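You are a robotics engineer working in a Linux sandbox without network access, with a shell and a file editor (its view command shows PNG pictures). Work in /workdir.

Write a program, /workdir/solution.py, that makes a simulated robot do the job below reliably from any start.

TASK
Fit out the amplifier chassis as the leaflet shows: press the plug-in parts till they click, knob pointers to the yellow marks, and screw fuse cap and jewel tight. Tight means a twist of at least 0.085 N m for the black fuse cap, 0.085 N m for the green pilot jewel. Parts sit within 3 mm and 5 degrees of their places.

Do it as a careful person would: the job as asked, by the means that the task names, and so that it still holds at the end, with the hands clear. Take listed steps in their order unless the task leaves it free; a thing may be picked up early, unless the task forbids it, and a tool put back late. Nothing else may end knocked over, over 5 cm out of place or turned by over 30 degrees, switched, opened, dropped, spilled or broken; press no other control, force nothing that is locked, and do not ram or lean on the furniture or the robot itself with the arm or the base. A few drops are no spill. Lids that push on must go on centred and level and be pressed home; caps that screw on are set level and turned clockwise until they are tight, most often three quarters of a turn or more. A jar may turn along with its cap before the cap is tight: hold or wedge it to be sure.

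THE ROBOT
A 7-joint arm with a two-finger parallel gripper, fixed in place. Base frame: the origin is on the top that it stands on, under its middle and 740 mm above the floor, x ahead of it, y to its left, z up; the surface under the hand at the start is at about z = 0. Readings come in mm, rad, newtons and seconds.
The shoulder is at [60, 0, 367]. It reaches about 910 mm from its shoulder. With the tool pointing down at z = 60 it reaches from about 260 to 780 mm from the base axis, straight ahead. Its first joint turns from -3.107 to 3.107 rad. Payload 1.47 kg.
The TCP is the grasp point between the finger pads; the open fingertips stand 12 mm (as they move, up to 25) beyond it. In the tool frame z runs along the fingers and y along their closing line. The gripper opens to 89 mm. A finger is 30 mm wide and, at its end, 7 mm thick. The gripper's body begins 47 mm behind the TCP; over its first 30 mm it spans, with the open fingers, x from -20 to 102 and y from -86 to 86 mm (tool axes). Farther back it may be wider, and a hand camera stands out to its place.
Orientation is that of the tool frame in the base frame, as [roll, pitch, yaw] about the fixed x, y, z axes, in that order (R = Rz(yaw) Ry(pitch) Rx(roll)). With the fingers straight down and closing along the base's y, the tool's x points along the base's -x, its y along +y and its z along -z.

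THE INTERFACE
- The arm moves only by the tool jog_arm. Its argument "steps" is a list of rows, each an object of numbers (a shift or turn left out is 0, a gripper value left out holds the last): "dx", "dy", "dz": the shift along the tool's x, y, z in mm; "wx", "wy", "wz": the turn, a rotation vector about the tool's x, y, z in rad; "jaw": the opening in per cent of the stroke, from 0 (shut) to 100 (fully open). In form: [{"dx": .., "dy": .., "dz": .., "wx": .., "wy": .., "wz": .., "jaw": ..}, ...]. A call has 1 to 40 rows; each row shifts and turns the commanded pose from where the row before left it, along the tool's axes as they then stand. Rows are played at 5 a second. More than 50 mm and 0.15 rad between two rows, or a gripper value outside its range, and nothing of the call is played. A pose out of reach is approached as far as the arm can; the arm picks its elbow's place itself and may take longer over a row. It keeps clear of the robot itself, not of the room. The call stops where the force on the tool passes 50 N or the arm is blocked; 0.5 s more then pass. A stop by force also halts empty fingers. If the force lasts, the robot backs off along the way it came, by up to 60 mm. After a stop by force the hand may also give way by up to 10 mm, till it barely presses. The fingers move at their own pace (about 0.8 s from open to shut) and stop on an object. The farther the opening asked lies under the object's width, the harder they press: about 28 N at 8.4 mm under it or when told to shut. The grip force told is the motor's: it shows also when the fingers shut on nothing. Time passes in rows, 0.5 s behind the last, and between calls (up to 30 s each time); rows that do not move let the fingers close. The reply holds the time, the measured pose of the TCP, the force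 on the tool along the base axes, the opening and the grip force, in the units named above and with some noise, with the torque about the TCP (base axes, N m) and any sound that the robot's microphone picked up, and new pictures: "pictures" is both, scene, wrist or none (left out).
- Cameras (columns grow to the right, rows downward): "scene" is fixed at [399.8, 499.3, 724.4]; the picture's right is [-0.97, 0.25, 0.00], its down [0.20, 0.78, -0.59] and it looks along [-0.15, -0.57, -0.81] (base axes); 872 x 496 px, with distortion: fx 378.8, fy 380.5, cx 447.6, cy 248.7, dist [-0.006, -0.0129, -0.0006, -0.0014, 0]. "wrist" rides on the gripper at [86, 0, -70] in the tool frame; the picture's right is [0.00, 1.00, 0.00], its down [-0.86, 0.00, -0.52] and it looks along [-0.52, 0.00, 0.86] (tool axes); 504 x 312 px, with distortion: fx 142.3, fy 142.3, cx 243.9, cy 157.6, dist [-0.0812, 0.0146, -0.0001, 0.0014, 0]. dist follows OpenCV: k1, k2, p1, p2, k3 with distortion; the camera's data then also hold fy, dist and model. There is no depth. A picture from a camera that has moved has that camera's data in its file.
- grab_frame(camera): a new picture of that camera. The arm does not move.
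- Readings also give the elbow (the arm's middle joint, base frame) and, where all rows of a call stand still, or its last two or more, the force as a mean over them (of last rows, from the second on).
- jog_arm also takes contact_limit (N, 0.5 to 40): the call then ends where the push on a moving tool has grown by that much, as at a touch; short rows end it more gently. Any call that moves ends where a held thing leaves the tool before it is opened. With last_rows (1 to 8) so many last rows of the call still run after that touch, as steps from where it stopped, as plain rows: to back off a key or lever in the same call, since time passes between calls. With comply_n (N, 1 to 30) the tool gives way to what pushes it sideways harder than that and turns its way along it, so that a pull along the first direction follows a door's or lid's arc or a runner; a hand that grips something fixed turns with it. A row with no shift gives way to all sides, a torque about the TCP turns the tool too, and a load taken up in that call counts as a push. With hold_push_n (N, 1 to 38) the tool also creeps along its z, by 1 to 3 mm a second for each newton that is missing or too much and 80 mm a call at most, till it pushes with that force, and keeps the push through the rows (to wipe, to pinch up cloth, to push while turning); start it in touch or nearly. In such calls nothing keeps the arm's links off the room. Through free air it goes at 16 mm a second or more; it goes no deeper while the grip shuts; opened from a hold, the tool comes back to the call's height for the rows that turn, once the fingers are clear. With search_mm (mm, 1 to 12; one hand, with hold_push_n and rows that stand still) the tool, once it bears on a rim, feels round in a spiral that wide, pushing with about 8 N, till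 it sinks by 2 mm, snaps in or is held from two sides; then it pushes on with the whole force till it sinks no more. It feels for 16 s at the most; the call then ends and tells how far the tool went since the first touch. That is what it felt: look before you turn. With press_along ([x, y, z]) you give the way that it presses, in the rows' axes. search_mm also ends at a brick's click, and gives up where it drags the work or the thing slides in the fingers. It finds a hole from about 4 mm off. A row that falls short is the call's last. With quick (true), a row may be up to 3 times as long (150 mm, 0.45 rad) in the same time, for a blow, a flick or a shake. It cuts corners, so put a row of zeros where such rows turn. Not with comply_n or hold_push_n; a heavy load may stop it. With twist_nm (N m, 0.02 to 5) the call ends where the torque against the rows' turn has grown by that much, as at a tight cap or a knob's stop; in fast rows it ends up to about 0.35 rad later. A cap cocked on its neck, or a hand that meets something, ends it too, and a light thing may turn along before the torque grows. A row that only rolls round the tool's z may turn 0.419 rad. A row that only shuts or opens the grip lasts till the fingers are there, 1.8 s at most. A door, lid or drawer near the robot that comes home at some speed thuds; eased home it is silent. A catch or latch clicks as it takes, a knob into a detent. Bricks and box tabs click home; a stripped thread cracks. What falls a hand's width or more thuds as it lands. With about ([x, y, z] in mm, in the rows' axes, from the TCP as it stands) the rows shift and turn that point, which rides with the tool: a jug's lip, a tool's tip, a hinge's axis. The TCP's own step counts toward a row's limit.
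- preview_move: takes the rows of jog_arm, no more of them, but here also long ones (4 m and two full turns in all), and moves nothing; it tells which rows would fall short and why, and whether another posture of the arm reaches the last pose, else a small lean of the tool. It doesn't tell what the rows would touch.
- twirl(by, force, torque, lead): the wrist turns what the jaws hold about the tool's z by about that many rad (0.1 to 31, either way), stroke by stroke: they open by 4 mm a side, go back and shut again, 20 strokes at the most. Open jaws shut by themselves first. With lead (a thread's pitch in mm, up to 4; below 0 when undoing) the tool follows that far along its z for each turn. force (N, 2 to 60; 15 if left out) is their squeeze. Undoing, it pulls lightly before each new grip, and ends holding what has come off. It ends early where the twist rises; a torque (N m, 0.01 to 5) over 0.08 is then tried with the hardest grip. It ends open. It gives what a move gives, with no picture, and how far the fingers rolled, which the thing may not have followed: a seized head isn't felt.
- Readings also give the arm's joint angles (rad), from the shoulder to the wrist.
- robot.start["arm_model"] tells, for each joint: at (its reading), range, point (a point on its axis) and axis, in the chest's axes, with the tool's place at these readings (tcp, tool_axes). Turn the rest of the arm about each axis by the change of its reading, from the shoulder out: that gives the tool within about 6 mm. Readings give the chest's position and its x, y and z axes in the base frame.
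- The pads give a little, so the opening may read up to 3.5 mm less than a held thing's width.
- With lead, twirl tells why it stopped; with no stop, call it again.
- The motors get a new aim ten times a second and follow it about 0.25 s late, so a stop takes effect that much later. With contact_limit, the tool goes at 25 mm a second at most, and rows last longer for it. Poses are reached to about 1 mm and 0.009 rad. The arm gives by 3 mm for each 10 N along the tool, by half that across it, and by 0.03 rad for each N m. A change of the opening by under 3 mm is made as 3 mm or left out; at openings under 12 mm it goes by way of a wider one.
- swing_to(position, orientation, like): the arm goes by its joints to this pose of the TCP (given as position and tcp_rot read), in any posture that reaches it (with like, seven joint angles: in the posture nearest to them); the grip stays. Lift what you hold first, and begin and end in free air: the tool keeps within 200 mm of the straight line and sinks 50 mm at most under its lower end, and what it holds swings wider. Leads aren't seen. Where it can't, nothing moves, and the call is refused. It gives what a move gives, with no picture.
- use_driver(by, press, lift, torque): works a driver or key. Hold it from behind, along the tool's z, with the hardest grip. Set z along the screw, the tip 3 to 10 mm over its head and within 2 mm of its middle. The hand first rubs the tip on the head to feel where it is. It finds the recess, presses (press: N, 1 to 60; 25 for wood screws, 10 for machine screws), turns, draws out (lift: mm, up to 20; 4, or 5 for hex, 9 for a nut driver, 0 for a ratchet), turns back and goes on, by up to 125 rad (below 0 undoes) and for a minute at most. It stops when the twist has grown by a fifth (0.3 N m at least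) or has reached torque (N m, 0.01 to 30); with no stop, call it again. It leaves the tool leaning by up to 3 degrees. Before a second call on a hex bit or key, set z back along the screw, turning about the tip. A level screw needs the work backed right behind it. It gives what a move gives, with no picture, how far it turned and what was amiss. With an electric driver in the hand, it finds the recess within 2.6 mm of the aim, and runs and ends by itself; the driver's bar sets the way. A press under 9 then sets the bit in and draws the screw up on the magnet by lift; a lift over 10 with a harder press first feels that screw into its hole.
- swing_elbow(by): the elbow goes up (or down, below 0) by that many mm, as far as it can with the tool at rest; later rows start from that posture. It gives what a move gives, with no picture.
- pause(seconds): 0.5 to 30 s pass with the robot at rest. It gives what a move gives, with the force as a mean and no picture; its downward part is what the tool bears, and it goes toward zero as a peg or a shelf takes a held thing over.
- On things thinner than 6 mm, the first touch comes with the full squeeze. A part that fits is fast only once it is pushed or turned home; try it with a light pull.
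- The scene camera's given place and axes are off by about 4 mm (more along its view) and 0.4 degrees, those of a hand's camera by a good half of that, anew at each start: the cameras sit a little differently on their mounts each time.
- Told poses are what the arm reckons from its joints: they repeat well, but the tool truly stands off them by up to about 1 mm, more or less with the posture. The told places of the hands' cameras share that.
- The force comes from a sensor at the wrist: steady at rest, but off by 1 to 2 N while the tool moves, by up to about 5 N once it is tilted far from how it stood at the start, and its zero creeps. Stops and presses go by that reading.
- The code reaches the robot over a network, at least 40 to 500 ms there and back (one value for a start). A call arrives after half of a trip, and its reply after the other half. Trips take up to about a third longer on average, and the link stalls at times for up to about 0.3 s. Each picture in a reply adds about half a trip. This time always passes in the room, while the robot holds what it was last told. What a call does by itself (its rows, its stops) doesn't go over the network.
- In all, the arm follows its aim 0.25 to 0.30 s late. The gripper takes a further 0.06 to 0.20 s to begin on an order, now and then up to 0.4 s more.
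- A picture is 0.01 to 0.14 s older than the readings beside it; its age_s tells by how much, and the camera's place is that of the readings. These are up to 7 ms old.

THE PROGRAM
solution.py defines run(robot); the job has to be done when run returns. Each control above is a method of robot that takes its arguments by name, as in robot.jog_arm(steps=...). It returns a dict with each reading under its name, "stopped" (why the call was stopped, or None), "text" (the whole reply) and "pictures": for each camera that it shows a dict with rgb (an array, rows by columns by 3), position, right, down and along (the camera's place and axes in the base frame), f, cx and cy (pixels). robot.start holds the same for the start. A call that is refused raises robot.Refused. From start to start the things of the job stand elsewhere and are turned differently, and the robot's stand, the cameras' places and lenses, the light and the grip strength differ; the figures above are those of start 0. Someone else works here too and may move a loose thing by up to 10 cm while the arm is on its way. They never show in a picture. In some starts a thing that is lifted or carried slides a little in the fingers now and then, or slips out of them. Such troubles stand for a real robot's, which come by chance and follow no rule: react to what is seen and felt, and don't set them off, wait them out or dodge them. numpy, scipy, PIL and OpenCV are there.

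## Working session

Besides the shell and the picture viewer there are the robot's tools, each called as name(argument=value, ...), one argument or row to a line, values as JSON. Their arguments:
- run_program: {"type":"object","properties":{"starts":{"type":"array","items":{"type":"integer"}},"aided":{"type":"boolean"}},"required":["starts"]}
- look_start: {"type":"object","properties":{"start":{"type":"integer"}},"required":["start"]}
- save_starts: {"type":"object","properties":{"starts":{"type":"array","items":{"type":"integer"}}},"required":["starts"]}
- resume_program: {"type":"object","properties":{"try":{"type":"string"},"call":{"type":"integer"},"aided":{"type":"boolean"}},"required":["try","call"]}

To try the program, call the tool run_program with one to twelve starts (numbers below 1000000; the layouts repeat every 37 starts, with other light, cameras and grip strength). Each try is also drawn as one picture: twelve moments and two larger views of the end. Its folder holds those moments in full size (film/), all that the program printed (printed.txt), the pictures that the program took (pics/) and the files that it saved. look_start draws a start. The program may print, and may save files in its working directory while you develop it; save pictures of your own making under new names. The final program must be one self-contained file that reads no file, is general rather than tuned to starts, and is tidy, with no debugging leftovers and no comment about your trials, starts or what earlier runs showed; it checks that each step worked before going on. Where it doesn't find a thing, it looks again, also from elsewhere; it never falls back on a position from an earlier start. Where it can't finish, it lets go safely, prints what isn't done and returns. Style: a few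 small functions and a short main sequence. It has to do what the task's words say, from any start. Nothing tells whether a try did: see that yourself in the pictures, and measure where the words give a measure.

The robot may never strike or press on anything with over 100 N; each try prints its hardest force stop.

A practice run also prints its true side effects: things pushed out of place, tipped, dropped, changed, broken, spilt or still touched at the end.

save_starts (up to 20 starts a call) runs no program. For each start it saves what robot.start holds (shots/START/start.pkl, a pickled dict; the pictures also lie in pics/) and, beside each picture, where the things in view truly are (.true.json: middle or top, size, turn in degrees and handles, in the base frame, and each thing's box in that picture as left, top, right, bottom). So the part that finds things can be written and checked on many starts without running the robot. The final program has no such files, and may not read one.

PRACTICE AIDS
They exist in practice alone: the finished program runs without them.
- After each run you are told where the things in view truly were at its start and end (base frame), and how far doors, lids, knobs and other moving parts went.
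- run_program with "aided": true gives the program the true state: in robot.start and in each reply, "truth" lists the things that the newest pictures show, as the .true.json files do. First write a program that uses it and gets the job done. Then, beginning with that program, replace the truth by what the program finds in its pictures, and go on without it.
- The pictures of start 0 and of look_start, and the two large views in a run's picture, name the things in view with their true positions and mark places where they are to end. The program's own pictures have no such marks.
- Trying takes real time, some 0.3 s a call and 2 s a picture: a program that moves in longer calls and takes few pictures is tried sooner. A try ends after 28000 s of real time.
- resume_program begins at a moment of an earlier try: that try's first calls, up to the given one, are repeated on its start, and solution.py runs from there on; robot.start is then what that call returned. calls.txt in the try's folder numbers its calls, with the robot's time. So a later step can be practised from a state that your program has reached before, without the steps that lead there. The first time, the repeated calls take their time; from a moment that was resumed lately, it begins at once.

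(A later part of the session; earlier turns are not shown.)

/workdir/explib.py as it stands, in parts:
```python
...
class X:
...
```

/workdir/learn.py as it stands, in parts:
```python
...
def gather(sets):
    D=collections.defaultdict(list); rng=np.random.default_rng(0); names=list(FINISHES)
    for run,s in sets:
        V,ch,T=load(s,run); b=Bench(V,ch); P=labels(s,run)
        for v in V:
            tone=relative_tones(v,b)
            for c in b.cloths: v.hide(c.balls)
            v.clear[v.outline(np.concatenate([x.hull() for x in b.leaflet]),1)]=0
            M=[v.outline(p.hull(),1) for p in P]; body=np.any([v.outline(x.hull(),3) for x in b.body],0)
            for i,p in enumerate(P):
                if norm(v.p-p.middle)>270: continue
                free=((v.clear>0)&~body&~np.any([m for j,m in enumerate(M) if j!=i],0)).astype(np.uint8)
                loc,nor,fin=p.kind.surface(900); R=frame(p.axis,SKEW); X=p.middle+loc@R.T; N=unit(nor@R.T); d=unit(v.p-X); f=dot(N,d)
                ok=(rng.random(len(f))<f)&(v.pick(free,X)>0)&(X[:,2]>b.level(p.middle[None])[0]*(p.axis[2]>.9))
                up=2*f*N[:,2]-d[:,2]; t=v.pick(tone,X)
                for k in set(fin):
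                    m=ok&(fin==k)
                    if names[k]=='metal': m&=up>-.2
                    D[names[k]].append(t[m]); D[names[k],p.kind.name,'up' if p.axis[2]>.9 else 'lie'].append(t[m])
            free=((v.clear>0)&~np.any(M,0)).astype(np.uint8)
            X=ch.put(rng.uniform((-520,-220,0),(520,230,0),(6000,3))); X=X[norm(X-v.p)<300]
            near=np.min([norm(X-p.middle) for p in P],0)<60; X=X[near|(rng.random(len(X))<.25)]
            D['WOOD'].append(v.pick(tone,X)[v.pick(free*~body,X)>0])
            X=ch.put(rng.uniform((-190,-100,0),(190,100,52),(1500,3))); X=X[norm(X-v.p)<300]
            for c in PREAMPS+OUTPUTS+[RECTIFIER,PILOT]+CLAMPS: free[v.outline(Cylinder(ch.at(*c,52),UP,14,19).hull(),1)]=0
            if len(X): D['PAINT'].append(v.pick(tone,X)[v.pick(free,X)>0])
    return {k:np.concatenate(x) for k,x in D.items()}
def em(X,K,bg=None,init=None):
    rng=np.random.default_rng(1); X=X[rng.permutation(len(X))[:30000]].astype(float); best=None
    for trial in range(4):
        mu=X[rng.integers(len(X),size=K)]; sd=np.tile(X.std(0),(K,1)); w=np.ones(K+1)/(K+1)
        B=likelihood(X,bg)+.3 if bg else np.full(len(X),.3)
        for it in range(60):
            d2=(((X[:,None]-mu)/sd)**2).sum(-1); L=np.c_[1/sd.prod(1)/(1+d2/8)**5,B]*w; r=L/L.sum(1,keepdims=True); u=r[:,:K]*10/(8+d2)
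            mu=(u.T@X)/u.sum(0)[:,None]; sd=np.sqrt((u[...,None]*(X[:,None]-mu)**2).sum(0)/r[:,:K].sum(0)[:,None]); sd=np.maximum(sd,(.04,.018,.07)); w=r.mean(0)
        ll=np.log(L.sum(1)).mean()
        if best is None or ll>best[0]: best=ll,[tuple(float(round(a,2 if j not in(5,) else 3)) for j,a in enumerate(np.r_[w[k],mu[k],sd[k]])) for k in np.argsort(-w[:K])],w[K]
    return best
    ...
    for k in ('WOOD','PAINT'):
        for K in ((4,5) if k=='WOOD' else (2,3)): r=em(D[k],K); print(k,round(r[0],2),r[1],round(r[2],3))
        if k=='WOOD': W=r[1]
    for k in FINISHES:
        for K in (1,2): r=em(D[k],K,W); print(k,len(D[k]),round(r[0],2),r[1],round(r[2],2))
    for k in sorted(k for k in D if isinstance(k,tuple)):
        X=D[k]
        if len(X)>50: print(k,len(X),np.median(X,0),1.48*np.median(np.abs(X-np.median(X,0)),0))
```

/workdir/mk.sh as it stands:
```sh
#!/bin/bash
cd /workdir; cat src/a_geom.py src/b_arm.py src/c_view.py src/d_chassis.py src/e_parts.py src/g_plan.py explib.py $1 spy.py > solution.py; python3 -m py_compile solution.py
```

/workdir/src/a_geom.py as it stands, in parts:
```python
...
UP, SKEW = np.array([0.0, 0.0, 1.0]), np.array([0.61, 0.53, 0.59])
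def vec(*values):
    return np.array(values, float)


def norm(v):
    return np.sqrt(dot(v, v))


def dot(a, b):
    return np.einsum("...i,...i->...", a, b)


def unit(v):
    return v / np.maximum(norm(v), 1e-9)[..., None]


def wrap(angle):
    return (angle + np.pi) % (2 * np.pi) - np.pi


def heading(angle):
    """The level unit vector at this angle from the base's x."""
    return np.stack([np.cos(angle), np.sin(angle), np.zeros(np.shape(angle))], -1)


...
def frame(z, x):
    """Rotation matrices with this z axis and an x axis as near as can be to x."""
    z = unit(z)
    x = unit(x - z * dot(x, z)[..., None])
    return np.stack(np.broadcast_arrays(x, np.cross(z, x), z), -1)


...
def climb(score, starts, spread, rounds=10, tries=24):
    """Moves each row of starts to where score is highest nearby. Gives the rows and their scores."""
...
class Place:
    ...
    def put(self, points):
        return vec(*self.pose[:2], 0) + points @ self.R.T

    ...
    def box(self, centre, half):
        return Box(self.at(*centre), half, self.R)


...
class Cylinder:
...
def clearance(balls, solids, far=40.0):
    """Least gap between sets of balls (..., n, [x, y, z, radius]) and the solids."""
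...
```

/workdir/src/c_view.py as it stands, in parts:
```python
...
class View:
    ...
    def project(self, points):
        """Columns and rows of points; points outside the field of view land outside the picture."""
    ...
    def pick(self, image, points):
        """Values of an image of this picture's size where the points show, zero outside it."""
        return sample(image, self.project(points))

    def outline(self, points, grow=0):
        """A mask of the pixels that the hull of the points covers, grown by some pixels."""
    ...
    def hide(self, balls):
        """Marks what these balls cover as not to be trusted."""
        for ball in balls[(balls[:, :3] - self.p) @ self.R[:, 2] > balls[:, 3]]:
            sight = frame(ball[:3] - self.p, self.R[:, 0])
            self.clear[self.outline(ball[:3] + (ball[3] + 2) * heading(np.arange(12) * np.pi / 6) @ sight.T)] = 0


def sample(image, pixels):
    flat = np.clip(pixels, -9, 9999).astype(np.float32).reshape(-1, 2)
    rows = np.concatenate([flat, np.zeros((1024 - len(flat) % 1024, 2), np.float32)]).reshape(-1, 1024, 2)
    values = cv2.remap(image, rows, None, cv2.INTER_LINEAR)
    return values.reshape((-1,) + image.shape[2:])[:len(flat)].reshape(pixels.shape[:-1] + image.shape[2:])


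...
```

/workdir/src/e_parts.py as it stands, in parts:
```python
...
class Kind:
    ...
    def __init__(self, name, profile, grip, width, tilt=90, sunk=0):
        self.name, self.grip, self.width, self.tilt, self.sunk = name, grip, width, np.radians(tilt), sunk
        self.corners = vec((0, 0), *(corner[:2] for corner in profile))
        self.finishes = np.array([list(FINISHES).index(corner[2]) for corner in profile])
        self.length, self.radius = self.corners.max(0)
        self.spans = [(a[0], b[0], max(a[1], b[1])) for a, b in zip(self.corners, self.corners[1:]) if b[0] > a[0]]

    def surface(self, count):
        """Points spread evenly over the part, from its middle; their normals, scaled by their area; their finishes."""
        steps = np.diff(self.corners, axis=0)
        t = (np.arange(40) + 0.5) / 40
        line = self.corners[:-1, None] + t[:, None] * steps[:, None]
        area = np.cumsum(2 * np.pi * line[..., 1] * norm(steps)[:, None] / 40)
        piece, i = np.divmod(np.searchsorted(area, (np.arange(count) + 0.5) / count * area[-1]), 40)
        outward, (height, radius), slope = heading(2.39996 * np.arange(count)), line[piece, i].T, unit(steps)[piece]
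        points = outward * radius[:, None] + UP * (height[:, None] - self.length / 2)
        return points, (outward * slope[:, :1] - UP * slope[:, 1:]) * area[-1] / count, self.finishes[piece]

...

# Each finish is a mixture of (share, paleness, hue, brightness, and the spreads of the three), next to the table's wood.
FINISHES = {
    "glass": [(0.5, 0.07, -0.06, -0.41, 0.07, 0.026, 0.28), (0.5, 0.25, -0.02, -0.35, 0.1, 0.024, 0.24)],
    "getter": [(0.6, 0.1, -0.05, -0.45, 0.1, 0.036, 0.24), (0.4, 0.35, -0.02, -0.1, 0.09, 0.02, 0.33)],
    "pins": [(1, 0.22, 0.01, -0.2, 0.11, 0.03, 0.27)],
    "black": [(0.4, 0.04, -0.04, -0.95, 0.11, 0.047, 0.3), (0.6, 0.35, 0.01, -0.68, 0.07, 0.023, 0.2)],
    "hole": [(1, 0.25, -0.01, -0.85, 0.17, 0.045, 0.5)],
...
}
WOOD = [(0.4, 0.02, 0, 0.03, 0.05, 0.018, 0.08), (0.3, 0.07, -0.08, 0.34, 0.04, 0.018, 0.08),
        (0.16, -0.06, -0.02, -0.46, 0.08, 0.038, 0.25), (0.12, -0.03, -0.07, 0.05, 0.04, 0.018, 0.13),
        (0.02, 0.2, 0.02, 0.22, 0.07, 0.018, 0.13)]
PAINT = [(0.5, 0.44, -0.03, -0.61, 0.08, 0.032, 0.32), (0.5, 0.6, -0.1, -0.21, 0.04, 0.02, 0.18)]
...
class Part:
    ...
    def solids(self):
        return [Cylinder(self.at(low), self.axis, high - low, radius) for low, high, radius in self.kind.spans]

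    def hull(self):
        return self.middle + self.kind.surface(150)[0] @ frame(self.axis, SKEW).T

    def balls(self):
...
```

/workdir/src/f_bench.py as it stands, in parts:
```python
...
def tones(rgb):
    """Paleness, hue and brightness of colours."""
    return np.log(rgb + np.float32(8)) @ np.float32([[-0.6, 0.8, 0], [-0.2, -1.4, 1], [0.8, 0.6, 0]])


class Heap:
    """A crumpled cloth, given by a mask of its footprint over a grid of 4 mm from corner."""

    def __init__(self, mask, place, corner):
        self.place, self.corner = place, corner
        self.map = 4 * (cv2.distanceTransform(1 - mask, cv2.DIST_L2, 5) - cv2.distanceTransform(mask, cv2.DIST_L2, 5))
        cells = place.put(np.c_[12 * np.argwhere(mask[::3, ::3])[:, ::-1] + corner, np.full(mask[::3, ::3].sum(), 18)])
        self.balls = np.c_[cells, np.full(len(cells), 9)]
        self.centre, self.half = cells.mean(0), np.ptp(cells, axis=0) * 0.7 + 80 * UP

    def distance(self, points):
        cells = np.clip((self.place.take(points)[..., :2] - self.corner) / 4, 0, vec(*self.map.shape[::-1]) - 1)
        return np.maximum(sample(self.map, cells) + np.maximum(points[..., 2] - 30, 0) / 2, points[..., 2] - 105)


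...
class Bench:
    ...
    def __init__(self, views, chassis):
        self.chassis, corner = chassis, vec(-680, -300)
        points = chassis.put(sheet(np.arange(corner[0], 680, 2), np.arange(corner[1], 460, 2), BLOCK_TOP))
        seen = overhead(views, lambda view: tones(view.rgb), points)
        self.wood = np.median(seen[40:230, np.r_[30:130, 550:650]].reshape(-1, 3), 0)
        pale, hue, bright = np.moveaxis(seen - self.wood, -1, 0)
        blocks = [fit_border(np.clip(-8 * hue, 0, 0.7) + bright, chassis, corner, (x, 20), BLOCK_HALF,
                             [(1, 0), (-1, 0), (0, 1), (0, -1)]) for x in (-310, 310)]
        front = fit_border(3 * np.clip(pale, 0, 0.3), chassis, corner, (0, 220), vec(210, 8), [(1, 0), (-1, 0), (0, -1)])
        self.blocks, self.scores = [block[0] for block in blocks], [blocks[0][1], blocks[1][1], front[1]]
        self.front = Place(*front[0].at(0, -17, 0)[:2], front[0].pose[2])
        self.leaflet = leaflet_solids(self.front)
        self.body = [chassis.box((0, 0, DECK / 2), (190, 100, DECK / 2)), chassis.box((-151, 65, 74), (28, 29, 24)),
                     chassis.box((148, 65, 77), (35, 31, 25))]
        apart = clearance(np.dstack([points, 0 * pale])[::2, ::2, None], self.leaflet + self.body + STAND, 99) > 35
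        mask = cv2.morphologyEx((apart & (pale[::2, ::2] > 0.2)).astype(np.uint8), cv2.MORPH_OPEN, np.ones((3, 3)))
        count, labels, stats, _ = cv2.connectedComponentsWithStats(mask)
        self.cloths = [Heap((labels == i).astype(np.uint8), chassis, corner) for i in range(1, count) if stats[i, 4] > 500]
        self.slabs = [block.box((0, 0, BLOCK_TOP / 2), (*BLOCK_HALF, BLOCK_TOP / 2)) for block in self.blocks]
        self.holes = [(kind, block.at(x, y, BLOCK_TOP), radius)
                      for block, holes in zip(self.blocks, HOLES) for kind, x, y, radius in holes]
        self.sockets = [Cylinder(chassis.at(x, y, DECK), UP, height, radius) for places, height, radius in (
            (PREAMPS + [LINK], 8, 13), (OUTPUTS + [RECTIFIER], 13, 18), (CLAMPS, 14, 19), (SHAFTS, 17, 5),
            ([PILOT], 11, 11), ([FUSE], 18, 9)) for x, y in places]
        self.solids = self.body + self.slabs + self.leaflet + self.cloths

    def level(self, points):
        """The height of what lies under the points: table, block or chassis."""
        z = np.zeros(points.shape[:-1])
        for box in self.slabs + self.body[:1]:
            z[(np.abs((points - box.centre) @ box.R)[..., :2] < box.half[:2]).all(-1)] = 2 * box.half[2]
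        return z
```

View /workdir/v/a.png

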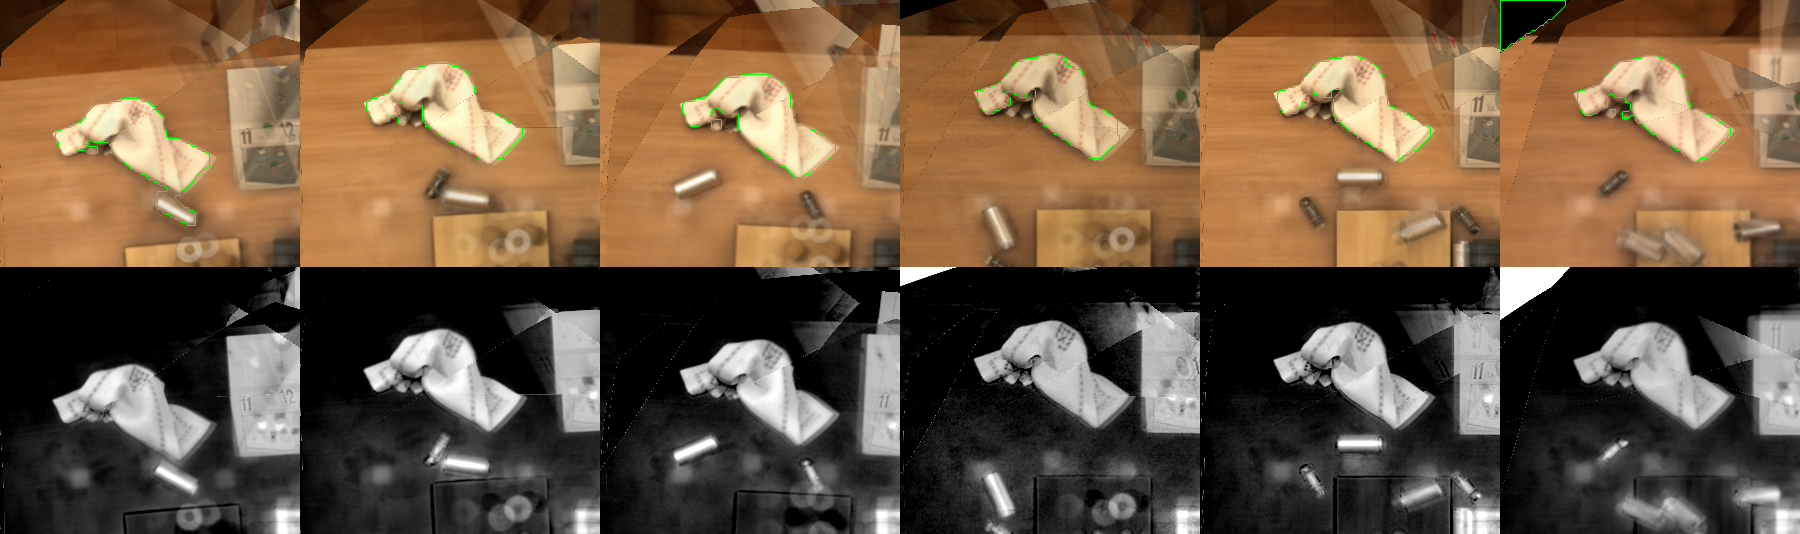

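```bash
cd /workdir; python3 - <<'E'
s=open('src/e_parts.py').read()
i=s.index('    def surface(self'); j=s.index('# Each finish')
s=s[:i]+'''    @functools.cache
    def surface(self, count):
        """Points spread over the part as it shows from +x, measured from its middle, with their finishes and their
        normals, which are as long as the area that they stand for. Its edges are there as strips with the finish EDGE."""
        steps, t = np.diff(self.corners, axis=0), (np.arange(40) + 0.5) / 40
        line, slope = self.corners[:-1, None] + t[:, None] * steps[:, None], unit(steps)
        facing = np.where(np.abs(slope[:, 1]) < 0.3, 0.5, 1)
        area = np.cumsum(2 * np.pi * line[..., 1] * (facing * norm(steps))[:, None] / 40)
        piece, i = np.divmod(np.searchsorted(area, (np.arange(count) + 0.5) / count * area[-1]), 40)
        angle, cell = wrap(2.39996 * np.arange(count)) * facing[piece], area[-1] / count
        rows = [(*line[k, j], a, a, *slope[k] * cell, self.finishes[k]) for k, j, a in zip(piece, i, angle)]
        pitch = 1.3 * np.sqrt(cell)
        for height in np.arange(pitch / 2, self.length, pitch):
            radius = np.interp(height, *self.corners.T)
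            rows += [(height, radius, side * np.pi / 2, 0, EDGE_WIDTH * pitch, 0, EDGE) for side in (1, -1)]
        for k, (height, radius) in enumerate(self.corners[1:-1]):
            bend = slope[k, 1] * slope[k + 1, 0] - slope[k, 0] * slope[k + 1, 1]
            if bend > 0.75 or bend > -0.1 and self.finishes[k] != self.finishes[k + 1]:
                n = int(2 * np.pi * radius / pitch / 1.3) + 3
                normal = (slope[k] + slope[k + 1]) / (1 + max(slope[k] @ slope[k + 1], 0))
                rows += [(height, radius, a, a, *normal * EDGE_WIDTH * 2 * np.pi * radius / n, EDGE)
                         for a in np.arange(n) * 2 * np.pi / n]
        height, radius, angle, toward, outward, downward, finish = np.array(rows).T
        points = heading(angle) * radius[:, None] + np.outer(height - self.length / 2, UP)
        return np.float32(points), np.float32(heading(toward) * outward[:, None] - np.outer(downward, UP)), finish


'''+s[j:]
s=s.replace('''    def hull(self):
        return self.middle + self.kind.surface(150)[0] @ frame(self.axis, SKEW).T
''','''    def hull(self):
        return self.middle + self.kind.skin @ frame(self.axis, SKEW).T
''')
s=s.replace('''for a, b in zip(self.corners, self.corners[1:]) if b[0] > a[0]]
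''','''for a, b in zip(self.corners, self.corners[1:]) if b[0] > a[0]]
        heights = np.r_[self.corners[1:-1, 0], np.linspace(0.01, self.length - 0.01, 2 + int(self.length / 14))]
        radii = np.r_[self.corners[1:-1, 1], np.interp(heights[len(profile) - 1:], *self.corners.T)]
        self.skin = (heading(np.arange(12) * np.pi / 6)[:, None] * radii[:, None]
                     + np.outer(heights - self.length / 2, UP)).reshape(-1, 3)
''')
s=s.replace("WOOD = [","EDGE, EDGE_WIDTH = len(FINISHES), 4.0\nWOOD = [")
open('src/e_parts.py','w').write(s)
s=open('src/a_geom.py').read()
if 'functools' not in s: s='import functools\n\n'+s
open('src/a_geom.py','w').write(s)

s=open('src/f_bench.py').read()
s=s.replace('''        mask = cv2.morphologyEx((apart & (pale[::2, ::2] > 0.2)).astype(np.uint8), cv2.MORPH_OPEN, np.ones((3, 3)))
        count, labels, stats, _ = cv2.connectedComponentsWithStats(mask)
        self.cloths = [Heap((labels == i).astype(np.uint8), chassis, corner) for i in range(1, count) if stats[i, 4] > 500]
''','''        mask = cv2.morphologyEx((apart & (pale[::2, ::2] > 0.2)).astype(np.uint8), cv2.MORPH_OPEN, disc(3))
        count, labels, stats, _ = cv2.connectedComponentsWithStats(mask)
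        self.cloths = [Heap(cv2.morphologyEx(cv2.dilate(np.uint8(labels == i), disc(2)), cv2.MORPH_CLOSE, disc(8)), chassis, corner)
                       for i in range(1, count) if stats[i, 4] > 400]
''')
s=s.replace('''class Heap:''','''def disc(radius):
    return cv2.getStructuringElement(cv2.MORPH_ELLIPSE, (2 * radius + 1,) * 2)


class Heap:''')
i=s.index('    def level(self')
s=s[:i].rstrip()+'''
        self.ground = np.zeros((1000, 1000), np.float32)
        for solid in self.slabs + self.body + self.sockets:
            rim = solid.hull() - 1.5 * np.sign((solid.hull() - solid.centre) @ chassis.R) @ chassis.R.T
            corners = cv2.convexHull(np.int32(8 * (rim[:, :2] + 1000)))
            cv2.fillConvexPoly(self.ground, corners, solid.hull()[:, 2].max(), cv2.LINE_8, 4)

    def level(self, points):
        """The height of what lies under the points: table, block or chassis."""
        return sample(self.ground, (points[..., :2] + 1000) / 2)
'''
open('src/f_bench.py','w').write(s)
E
cat > src/g_sight.py <<'E'

# ---------------------------------------------------------------- finding parts

NEUTRAL, GRAIN = 128, 20.0
METAL, HOLE = list(FINISHES).index("metal"), list(FINISHES).index("hole")


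def likelihood(tone, mixture):
    total = np.float32(0)
    for share, *numbers in mixture:
        mean, spread = np.float32(numbers).reshape(2, -1)
        offset = (tone[..., :len(mean)] - mean) / spread
        total = total + np.float32(share / spread.prod()) / (1 + dot(offset, offset) / 8) ** 5
    return total


def relative_tones(view, bench):
    """The picture's tones next to those of the table's wood in the same light, with its texture and its edges."""
    tone = (tones(view.rgb) - bench.wood).astype(np.float32)
    pale, hue, bright = cv2.split(tone[::4, ::4])
    woody = np.float32((np.abs(pale) < 0.13) & (np.abs(hue + 0.04) < 0.08) & (bright > -1) & (view.clear[::4, ::4] > 0))
    light = [cv2.GaussianBlur(layer, (0, 0), 10) + 0.02 * layer.mean() for layer in (woody * (bright + 2.8 * hue), woody)]
    tone[..., 2] -= cv2.resize(light[0] / (light[1] + 1e-6), tone.shape[1::-1])
    smooth = cv2.GaussianBlur(tone, (0, 0), 0.7) * np.float32([1.5, 1, 1])
    slope = np.hypot(norm(cv2.Sobel(smooth, -1, 1, 0)), norm(cv2.Sobel(smooth, -1, 0, 1))) / 8 + 0.015
    edge = np.minimum(np.log(slope / 0.055), 1) + 1.5 * np.log(slope / cv2.GaussianBlur(slope, (0, 0), 2.5))
    return np.dstack([tone, np.log(cv2.GaussianBlur(slope, (0, 0), 1.5) / 0.055)]), edge


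def weigh(view, bench):
    """Notes for each pixel and finish how much likelier that finish is there than the background."""
    tone, edge = relative_tones(view, bench)
    chassis = np.uint8(np.any([view.outline(box.hull()) for box in bench.body], 0))
    background = likelihood(tone, WOOD) * (1 - cv2.erode(chassis, disc(3))) + likelihood(tone, PAINT) * cv2.dilate(chassis, disc(3))
    for _, centre, radius in bench.holes:
        hole = view.outline(Cylinder(centre, UP, 0, radius).hull(), 1)
        background[hole] += likelihood(tone[hole], FINISHES["hole"])
    ratios = [np.log((likelihood(tone, finish) + 0.04 * background + 2) / (background + 2)) for finish in FINISHES.values()]
    view.evidence = (NEUTRAL + GRAIN * np.minimum(ratios + [1.5 * edge], 4)).astype(np.uint8)
    for cloth in bench.cloths:
        view.hide(cloth.balls)
    view.clear[view.outline(np.concatenate([box.hull() for box in bench.leaflet]), 1)] = 0
    view.evidence[:, view.clear == 0] = NEUTRAL
    for socket in bench.sockets:
        view.evidence[:, view.outline(socket.hull(), 1)] = NEUTRAL
    view.evidence[:, [0, -1]] = view.evidence[:, :, [0, -1]] = NEUTRAL


def axis_of(poses):
    """The axes of poses (x, y, tilt, azimuth, ...)."""
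    return heading(poses[..., 3]) * np.sin(poses[..., 2:3]) + UP * np.cos(poses[..., 2:3])


def thinned(points, scores, apart, most):
    """Indices of the best points that keep apart from each other."""
    kept, left = [], np.argsort(-scores)
    while len(left) and len(kept) < most:
        kept.append(left[0])
        left = left[norm(points[left] - points[left[0]]) > apart]
    return np.array(kept, int)


class Search:
    """A search for parts in some views. What has been found is struck out of the evidence."""

    def __init__(self, views, bench):
        self.views, self.bench, self.layers = views, bench, [view.evidence.copy() for view in views]

    def strike(self, part):
        for view, layer in zip(self.views, self.layers):
            layer[:, view.outline(part.hull(), 2)] = NEUTRAL

    def says(self, points):
        """How much each view has a say about each point."""
        around, weights = points[:, None] + vec((9, 9, 9), (-9, -9, 9), (9, -9, 0), (-9, 9, 0)), []
        for view in self.views:
            sight = points[:, None] + unit(view.p - points)[:, None] * vec(12, 25, 45, 70, 100)[:, None]
            unhidden = (sight[..., 2] > self.bench.level(sight)).all(1)
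            weights.append(unhidden * view.pick(view.clear, around).mean(1) * (200 / np.maximum(norm(points - view.p), 200)) ** 2.5)
        weights = np.array(weights)
        weights *= weights > 0.22 * weights.max(0)
        return weights / (weights.sum(0) + 0.1)

    def evidence(self, points, finishes, weights):
        """The best that any of the finishes gets at the points, over all views."""
        return sum(weight * (view.pick(layer[finishes].max(0), points) / GRAIN - NEUTRAL / GRAIN)
                   for view, layer, weight in zip(self.views, self.layers, weights))

    def support(self, kind, middles, axes, weights, count):
        """The area over which the views agree with parts in these poses (sets, poses, 3), weighted by how well."""
        local, normals, finishes = kind.surface(count)
        upward = unit(normals)
        sunk = (axes[..., 2] > 0.99) & (middles[..., 2] - kind.length / 2 < self.bench.level(middles) - 3)
        shows = ~sunk[..., None] | (local[:, 2] + kind.length / 2 > kind.sunk)
        total = np.zeros(middles.shape[:-1])
        for view, layer, weight in zip(self.views, self.layers, weights):
            near = weight > 0
            if near.any():
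                R = np.float32(frame(axes[near], view.p - middles[near]))
                offsets = np.float32(view.p - middles[near])[..., None, :]
                toward = unit(offsets @ R - local)
                facing = np.maximum(dot(toward, normals), 0) * shows[near]
                mirrored = dot(2 * dot(toward, upward)[..., None] * upward - toward, R[..., None, 2, :])
                facing *= np.where(finishes == METAL, np.clip(1 + 2 * mirrored, 0.1, 1), 1)
                pixels = view.project(np.float32(middles[near])[..., None, :] + local @ np.swapaxes(R, -1, -2))
                pixels = np.clip(pixels, 0, np.float32(view.size - 1)) + np.float32(np.outer(finishes, (0, view.size[1])))
                values = sample(layer.reshape(-1, layer.shape[-1]), pixels) - np.float32(NEUTRAL)
                total[near] += weight[near, None] * dot(facing, values) / GRAIN
        return total

    def rested(self, kind, poses):
        """Middles and axes of parts in these poses (x, y, tilt, azimuth), let down until they touch."""
        axes, places = axis_of(poses), poses[..., :3] * (1, 1, 0)
        skin = np.float32(kind.skin) @ np.float32(np.swapaxes(frame(axes, np.cross(UP, heading(poses[..., 3]))), -1, -2))
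        return places + UP * (self.bench.level(np.float32(places)[..., None, :] + skin) - skin[..., 2]).max(-1)[..., None], axes

    def rate(self, part):
        weights = self.says(part.middle[None])
        part.score = self.support(part.kind, part.middle[None, None], part.axis[None, None], weights, 200)[0, 0]
        return part

    def candidates(self, kind, spots, most, count=70):
        """The likeliest poses of a kind of part at the spots."""
        def scores(poses, count):
            return self.support(kind, *self.rested(kind, poses), weights, count)

        weights = self.says(spots + UP * kind.radius)
        hint = np.max([self.evidence(spots + UP * z, kind.finishes[kind.finishes != HOLE], weights)
                       for z in (kind.radius, kind.length - 2)], 0)
        best = thinned(spots, hint, kind.radius / 2, 12 * most)
        ways = vec((0, 0), (np.pi, 0), *((kind.tilt, azimuth) for azimuth in np.arange(16) * np.pi / 8))
        poses, weights = np.dstack(np.broadcast_arrays(*spots[best, :2].T[..., None], *ways.T)), weights[:, best]
        score, poses = scores(poses, count // 2).ravel(), poses.reshape(-1, 4)
        poses = poses[thinned(np.c_[poses[:, :2], kind.length / 3 * axis_of(poses)], score, kind.length / 3, most)]
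        weights = self.says(self.rested(kind, poses)[0])
        poses, score = climb(lambda x: scores(x, count), poses, vec(4, 4, 0, 0.2), 7, 14)
        leaning, gain = climb(lambda x: scores(x, count), poses, vec(3, 3, 0.2, 0.25), 7, 16)
        better = gain > score + 0.15 * np.abs(score) + 100
        poses[better] = leaning[better]
        parts = [Part(kind, middle, axis) for middle, axis in zip(*self.rested(kind, poses))]
        parts += [Part(kind, centre + UP * (kind.length / 2 - kind.sunk)) for holder, centre, _ in self.bench.holes if holder is kind]
        return [self.rate(part) for part in parts]

    def find(self, wanted, area):
        """Finds parts of the wanted kinds, one for each entry, at the level points of area."""
        spots = area + UP * self.bench.level(area)[:, None]
        weights = self.says(spots + 10 * UP)
        busy = np.max([self.evidence(spots + UP * z, np.arange(EDGE), weights) for z in (4, 15, 28, 60)], 0)
        spots, wanted, found, options = spots[busy > 1], list(wanted), [], {}
        while wanted and len(spots):
            for kind in dict.fromkeys(wanted):
                if len(options.get(kind, ())) < 5 + wanted.count(kind):
                    options[kind] = self.candidates(kind, spots, 12 + 3 * wanted.count(kind))
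            best = max((part for kind in set(wanted) for part in options[kind]), key=lambda part: part.score)
            found.append(best)
            wanted.remove(best.kind)
            self.strike(best)
            for kind in set(wanted):
                options[kind] = [part if norm(part.middle - best.middle) > 110 else self.rate(part) for part in options[kind]
                                 if clearance(np.r_[part.middle, 0][None], best.solids()) > 2]
        return found
E
python3 - <<'E'
s=open('/workdir/learn.py').read()
s=s.replace("tone=relative_tones(v,b)","tone,edge=relative_tones(v,b)")
s=s.replace("loc,nor,fin=p.kind.surface(900); R=frame(p.axis,SKEW);","loc,nor,fin=p.kind.surface(600); fin=fin.astype(int); R=frame(p.axis,v.p-p.middle);")
s=s.replace("                    if names[k]=='metal'","                    if k==EDGE: D['edge',p.kind.name,'up' if p.axis[2]>.9 else 'lie'].append(np.c_[t[m],v.pick(edge,X)[m]]); continue\n                    if names[k]=='metal'")
s=s.replace("(.04,.018,.07)","(.04,.018,.07,.15)").replace("u=r[:,:K]*10/(8+d2)","u=r[:,:K]*10/(8+d2)").replace("j not in(5,)","j not in(6,)")
s=s.replace("for K in ((4,5) if k=='WOOD' else (2,3))","for K in ((5,6) if k=='WOOD' else (2,3))").replace("r=em(D[k],K,W)","r=em(D[k],K,None)")
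s=s.replace("            X=ch.put(rng.uniform((-190","            X=ch.put(rng.uniform((190,-110,0),(226,130,0),(150,3))*np.c_[rng.choice([-1,1],150),np.ones((150,2))]); X=X[norm(X-v.p)<300]; D['WOOD'].append(v.pick(tone,X)[v.pick(free*~body,X)>0])\n            X=ch.put(rng.uniform((-190")
s=s.replace("        if len(X)>50: print","        if len(X)>50 and k[0] in('edge','glass'): print")
open('/workdir/learn.py','w').write(s)
E
python3 learn.py
```

```text
WOOD 7.03 [(0.34, 0.02, 0.0, 0.05, -0.55, 0.05, 0.018, 0.07, 0.17), (0.26, 0.06, -0.08, 0.35, -0.65, 0.04, 0.018, 0.07, 0.17), (0.15, 0.05, -0.07, 0.24, 0.27, 0.05, 0.018, 0.11, 0.47), (0.13, -0.07, -0.04, -0.48, 0.51, 0.06, 0.033, 0.28, 0.51), (0.12, 0.05, 0.02, -0.14, 0.16, 0.06, 0.018, 0.12, 0.37)] 0.0
WOOD 7.09 [(0.33, 0.02, 0.0, 0.05, -0.56, 0.05, 0.018, 0.07, 0.17), (0.26, 0.06, -0.08, 0.35, -0.65, 0.04, 0.018, 0.07, 0.17), (0.13, 0.04, 0.02, -0.14, 0.14, 0.07, 0.018, 0.12, 0.37), (0.11, 0.08, -0.07, 0.28, 0.38, 0.04, 0.018, 0.09, 0.47), (0.11, -0.07, -0.03, -0.57, 0.65, 0.07, 0.033, 0.26, 0.49), (0.07, -0.03, -0.07, 0.05, -0.16, 0.04, 0.018, 0.12, 0.35)] 0.0
PAINT 5.57 [(0.55, 0.45, -0.04, -0.6, 0.37, 0.07, 0.031, 0.29, 0.54), (0.45, 0.6, -0.1, -0.2, -0.29, 0.04, 0.019, 0.15, 0.46)] 0.0
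PAINT 5.72 [(0.46, 0.43, -0.03, -0.6, 0.33, 0.07, 0.025, 0.29, 0.55), (0.28, 0.57, -0.1, -0.37, 0.36, 0.04, 0.021, 0.26, 0.39), (0.26, 0.61, -0.1, -0.15, -0.61, 0.04, 0.018, 0.1, 0.21)] 0.001
glass 29981 5.65 [(1.0, 0.14, -0.04, -0.39, 0.95, 0.11, 0.03, 0.25, 0.27)] 0.0
glass 29981 5.84 [(0.53, 0.06, -0.06, -0.41, 0.94, 0.06, 0.023, 0.26, 0.27), (0.47, 0.24, -0.02, -0.35, 0.96, 0.09, 0.022, 0.22, 0.26)] 0.0
getter 12927 5.17 [(0.99, 0.19, -0.04, -0.31, 1.25, 0.13, 0.03, 0.28, 0.25)] 0.01
getter 12927 5.48 [(0.68, 0.11, -0.05, -0.4, 1.19, 0.09, 0.033, 0.22, 0.25), (0.31, 0.37, -0.02, -0.02, 1.4, 0.08, 0.018, 0.29, 0.22)] 0.01
pins 2065 4.97 [(0.99, 0.21, 0.01, -0.25, 0.98, 0.11, 0.032, 0.26, 0.36)] 0.01
pins 2065 5.27 [(0.72, 0.24, 0.01, -0.16, 0.91, 0.09, 0.019, 0.2, 0.36), (0.28, 0.06, 0.01, -0.66, 1.24, 0.11, 0.073, 0.25, 0.27)] 0.0
black 12944 4.99 [(1.0, 0.21, -0.01, -0.75, 1.13, 0.14, 0.037, 0.24, 0.3)] 0.0
black 12944 5.58 [(0.58, 0.07, -0.03, -0.84, 1.31, 0.11, 0.044, 0.28, 0.24), (0.42, 0.37, 0.01, -0.64, 0.89, 0.05, 0.018, 0.16, 0.3)] 0.0
hole 1944 4.25 [(1.0, 0.3, -0.01, -0.5, 1.44, 0.14, 0.031, 0.52, 0.29)] 0.0
hole 1944 4.79 [(0.6, 0.37, -0.01, -0.21, 1.31, 0.08, 0.018, 0.37, 0.26), (0.4, 0.13, -0.02, -1.16, 1.74, 0.18, 0.054, 0.44, 0.17)] 0.0
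metal 20275 5.85 [(1.0, 0.38, -0.01, 0.39, 0.83, 0.11, 0.018, 0.22, 0.38)] 0.0
metal 20275 6.19 [(0.56, 0.47, -0.01, 0.58, 0.77, 0.08, 0.018, 0.13, 0.44), (0.44, 0.28, -0.01, 0.15, 0.87, 0.08, 0.018, 0.16, 0.27)] 0.0
cream 44644 6.1 [(1.0, 0.22, -0.07, 0.28, 0.85, 0.09, 0.018, 0.26, 0.28)] 0.0
cream 44644 6.64 [(0.64, 0.16, -0.06, 0.09, 0.91, 0.07, 0.018, 0.21, 0.25), (0.36, 0.33, -0.08, 0.59, 0.71, 0.04, 0.018, 0.07, 0.33)] 0.0
brown 2675 4.77 [(1.0, -0.09, 0.16, -0.52, 0.92, 0.14, 0.058, 0.19, 0.3)] 0.0
brown 2675 5.07 [(0.64, -0.09, 0.12, -0.57, 1.11, 0.17, 0.064, 0.24, 0.24), (0.36, -0.11, 0.2, -0.46, 0.65, 0.09, 0.021, 0.09, 0.27)] 0.0
red 10329 2.92 [(1.0, -0.26, 0.45, -0.48, 1.25, 0.16, 0.182, 0.27, 0.42)] 0.0
red 10329 3.48 [(0.67, -0.22, 0.31, -0.41, 1.46, 0.17, 0.143, 0.32, 0.31), (0.33, -0.33, 0.68, -0.58, 0.82, 0.08, 0.059, 0.1, 0.43)] 0.0
blue 14047 4.21 [(1.0, 0.69, 0.05, -0.5, 1.32, 0.22, 0.045, 0.3, 0.31)] 0.0
blue 14047 4.89 [(0.68, 0.58, 0.07, -0.41, 1.49, 0.18, 0.038, 0.31, 0.17), (0.32, 0.97, 0.0, -0.71, 0.82, 0.09, 0.035, 0.16, 0.33)] 0.0
green 7602 3.42 [(1.0, 0.26, -0.78, 0.06, 1.38, 0.13, 0.346, 0.17, 0.25)] 0.0
green 7602 3.87 [(0.66, 0.19, -0.57, 0.0, 1.44, 0.11, 0.277, 0.18, 0.18), (0.34, 0.41, -1.2, 0.18, 1.18, 0.07, 0.151, 0.11, 0.33)] 0.0
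('edge', 'capacitor', 'up') 4341 [ 0.54  0.05 -0.09  1.52  1.39] [0.28 0.05 0.29 0.21 0.33]
('edge', 'fuse', 'up') 1052 [ 0.11 -0.05  0.23  0.86  1.28] [0.09 0.02 0.18 0.35 0.46]
('edge', 'fuse cap', 'lie') 1676 [ 0.11  0.   -0.61  1.35  1.43] [0.11 0.04 0.32 0.32 0.3 ]
('edge', 'jewel', 'up') 1066 [ 0.1  -0.12  0.04  1.16  0.94] [0.14 0.07 0.17 0.38 0.65]
('edge', 'knob', 'lie') 696 [ 0.22 -0.05  0.19  1.08  1.53] [0.09 0.02 0.3  0.26 0.49]
('edge', 'knob', 'up') 6247 [ 0.2  -0.07  0.25  0.87  1.22] [0.11 0.02 0.28 0.33 0.66]
('edge', 'link plug', 'up') 1270 [-0.13  0.19 -0.19  1.49  1.57] [0.15 0.16 0.38 0.18 0.31]
('edge', 'output valve', 'lie') 522 [ 0.11  0.   -0.39  1.08  0.98] [0.12 0.03 0.36 0.48 0.64]
('edge', 'output valve', 'up') 2220 [ 0.07 -0.05 -0.1   1.04  1.12] [0.1  0.03 0.35 0.36 0.51]
('edge', 'pilot bulb', 'up') 408 [ 0.15 -0.05  0.27  1.01  1.38] [0.09 0.01 0.21 0.17 0.36]
('edge', 'preamp valve', 'lie') 2346 [ 0.15  0.01 -0.29  0.85  0.81] [0.09 0.02 0.27 0.4  0.63]
('edge', 'preamp valve', 'up') 2732 [ 0.08 -0.07 -0.07  1.01  0.93] [0.06 0.02 0.29 0.32 0.62]
('edge', 'rectifier valve', 'lie') 2178 [-0.    0.01 -0.36  0.89  0.92] [0.09 0.05 0.27 0.49 0.65]
('edge', 'rectifier valve', 'up') 111 [ 0.04 -0.04 -0.18  0.89  0.69] [0.12 0.04 0.39 0.42 0.93]
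('edge', 'screening can', 'lie') 2939 [ 0.14 -0.   -0.1   0.82  0.85] [0.09 0.04 0.26 0.6  0.88]
('edge', 'screening can', 'up') 2217 [ 0.12 -0.04  0.16  0.92  1.17] [0.16 0.04 0.21 0.58 0.78]
('glass', 'output valve', 'lie') 1182 [ 0.16 -0.02 -0.46  0.88] [0.18 0.03 0.31 0.43]
('glass', 'output valve', 'up') 5278 [ 0.13 -0.05 -0.28  1.06] [0.13 0.03 0.42 0.3 ]
('glass', 'preamp valve', 'lie') 8097 [ 0.23 -0.01 -0.43  1.01] [0.14 0.02 0.28 0.34]
('glass', 'preamp valve', 'up') 10141 [ 0.08 -0.07 -0.34  0.98] [0.07 0.02 0.32 0.32]
('glass', 'rectifier valve', 'lie') 4956 [ 0.1  -0.02 -0.39  0.78] [0.18 0.03 0.25 0.41]
('glass', 'rectifier valve', 'up') 327 [ 0.12 -0.04 -0.24  1.01] [0.16 0.03 0.38 0.44]
```

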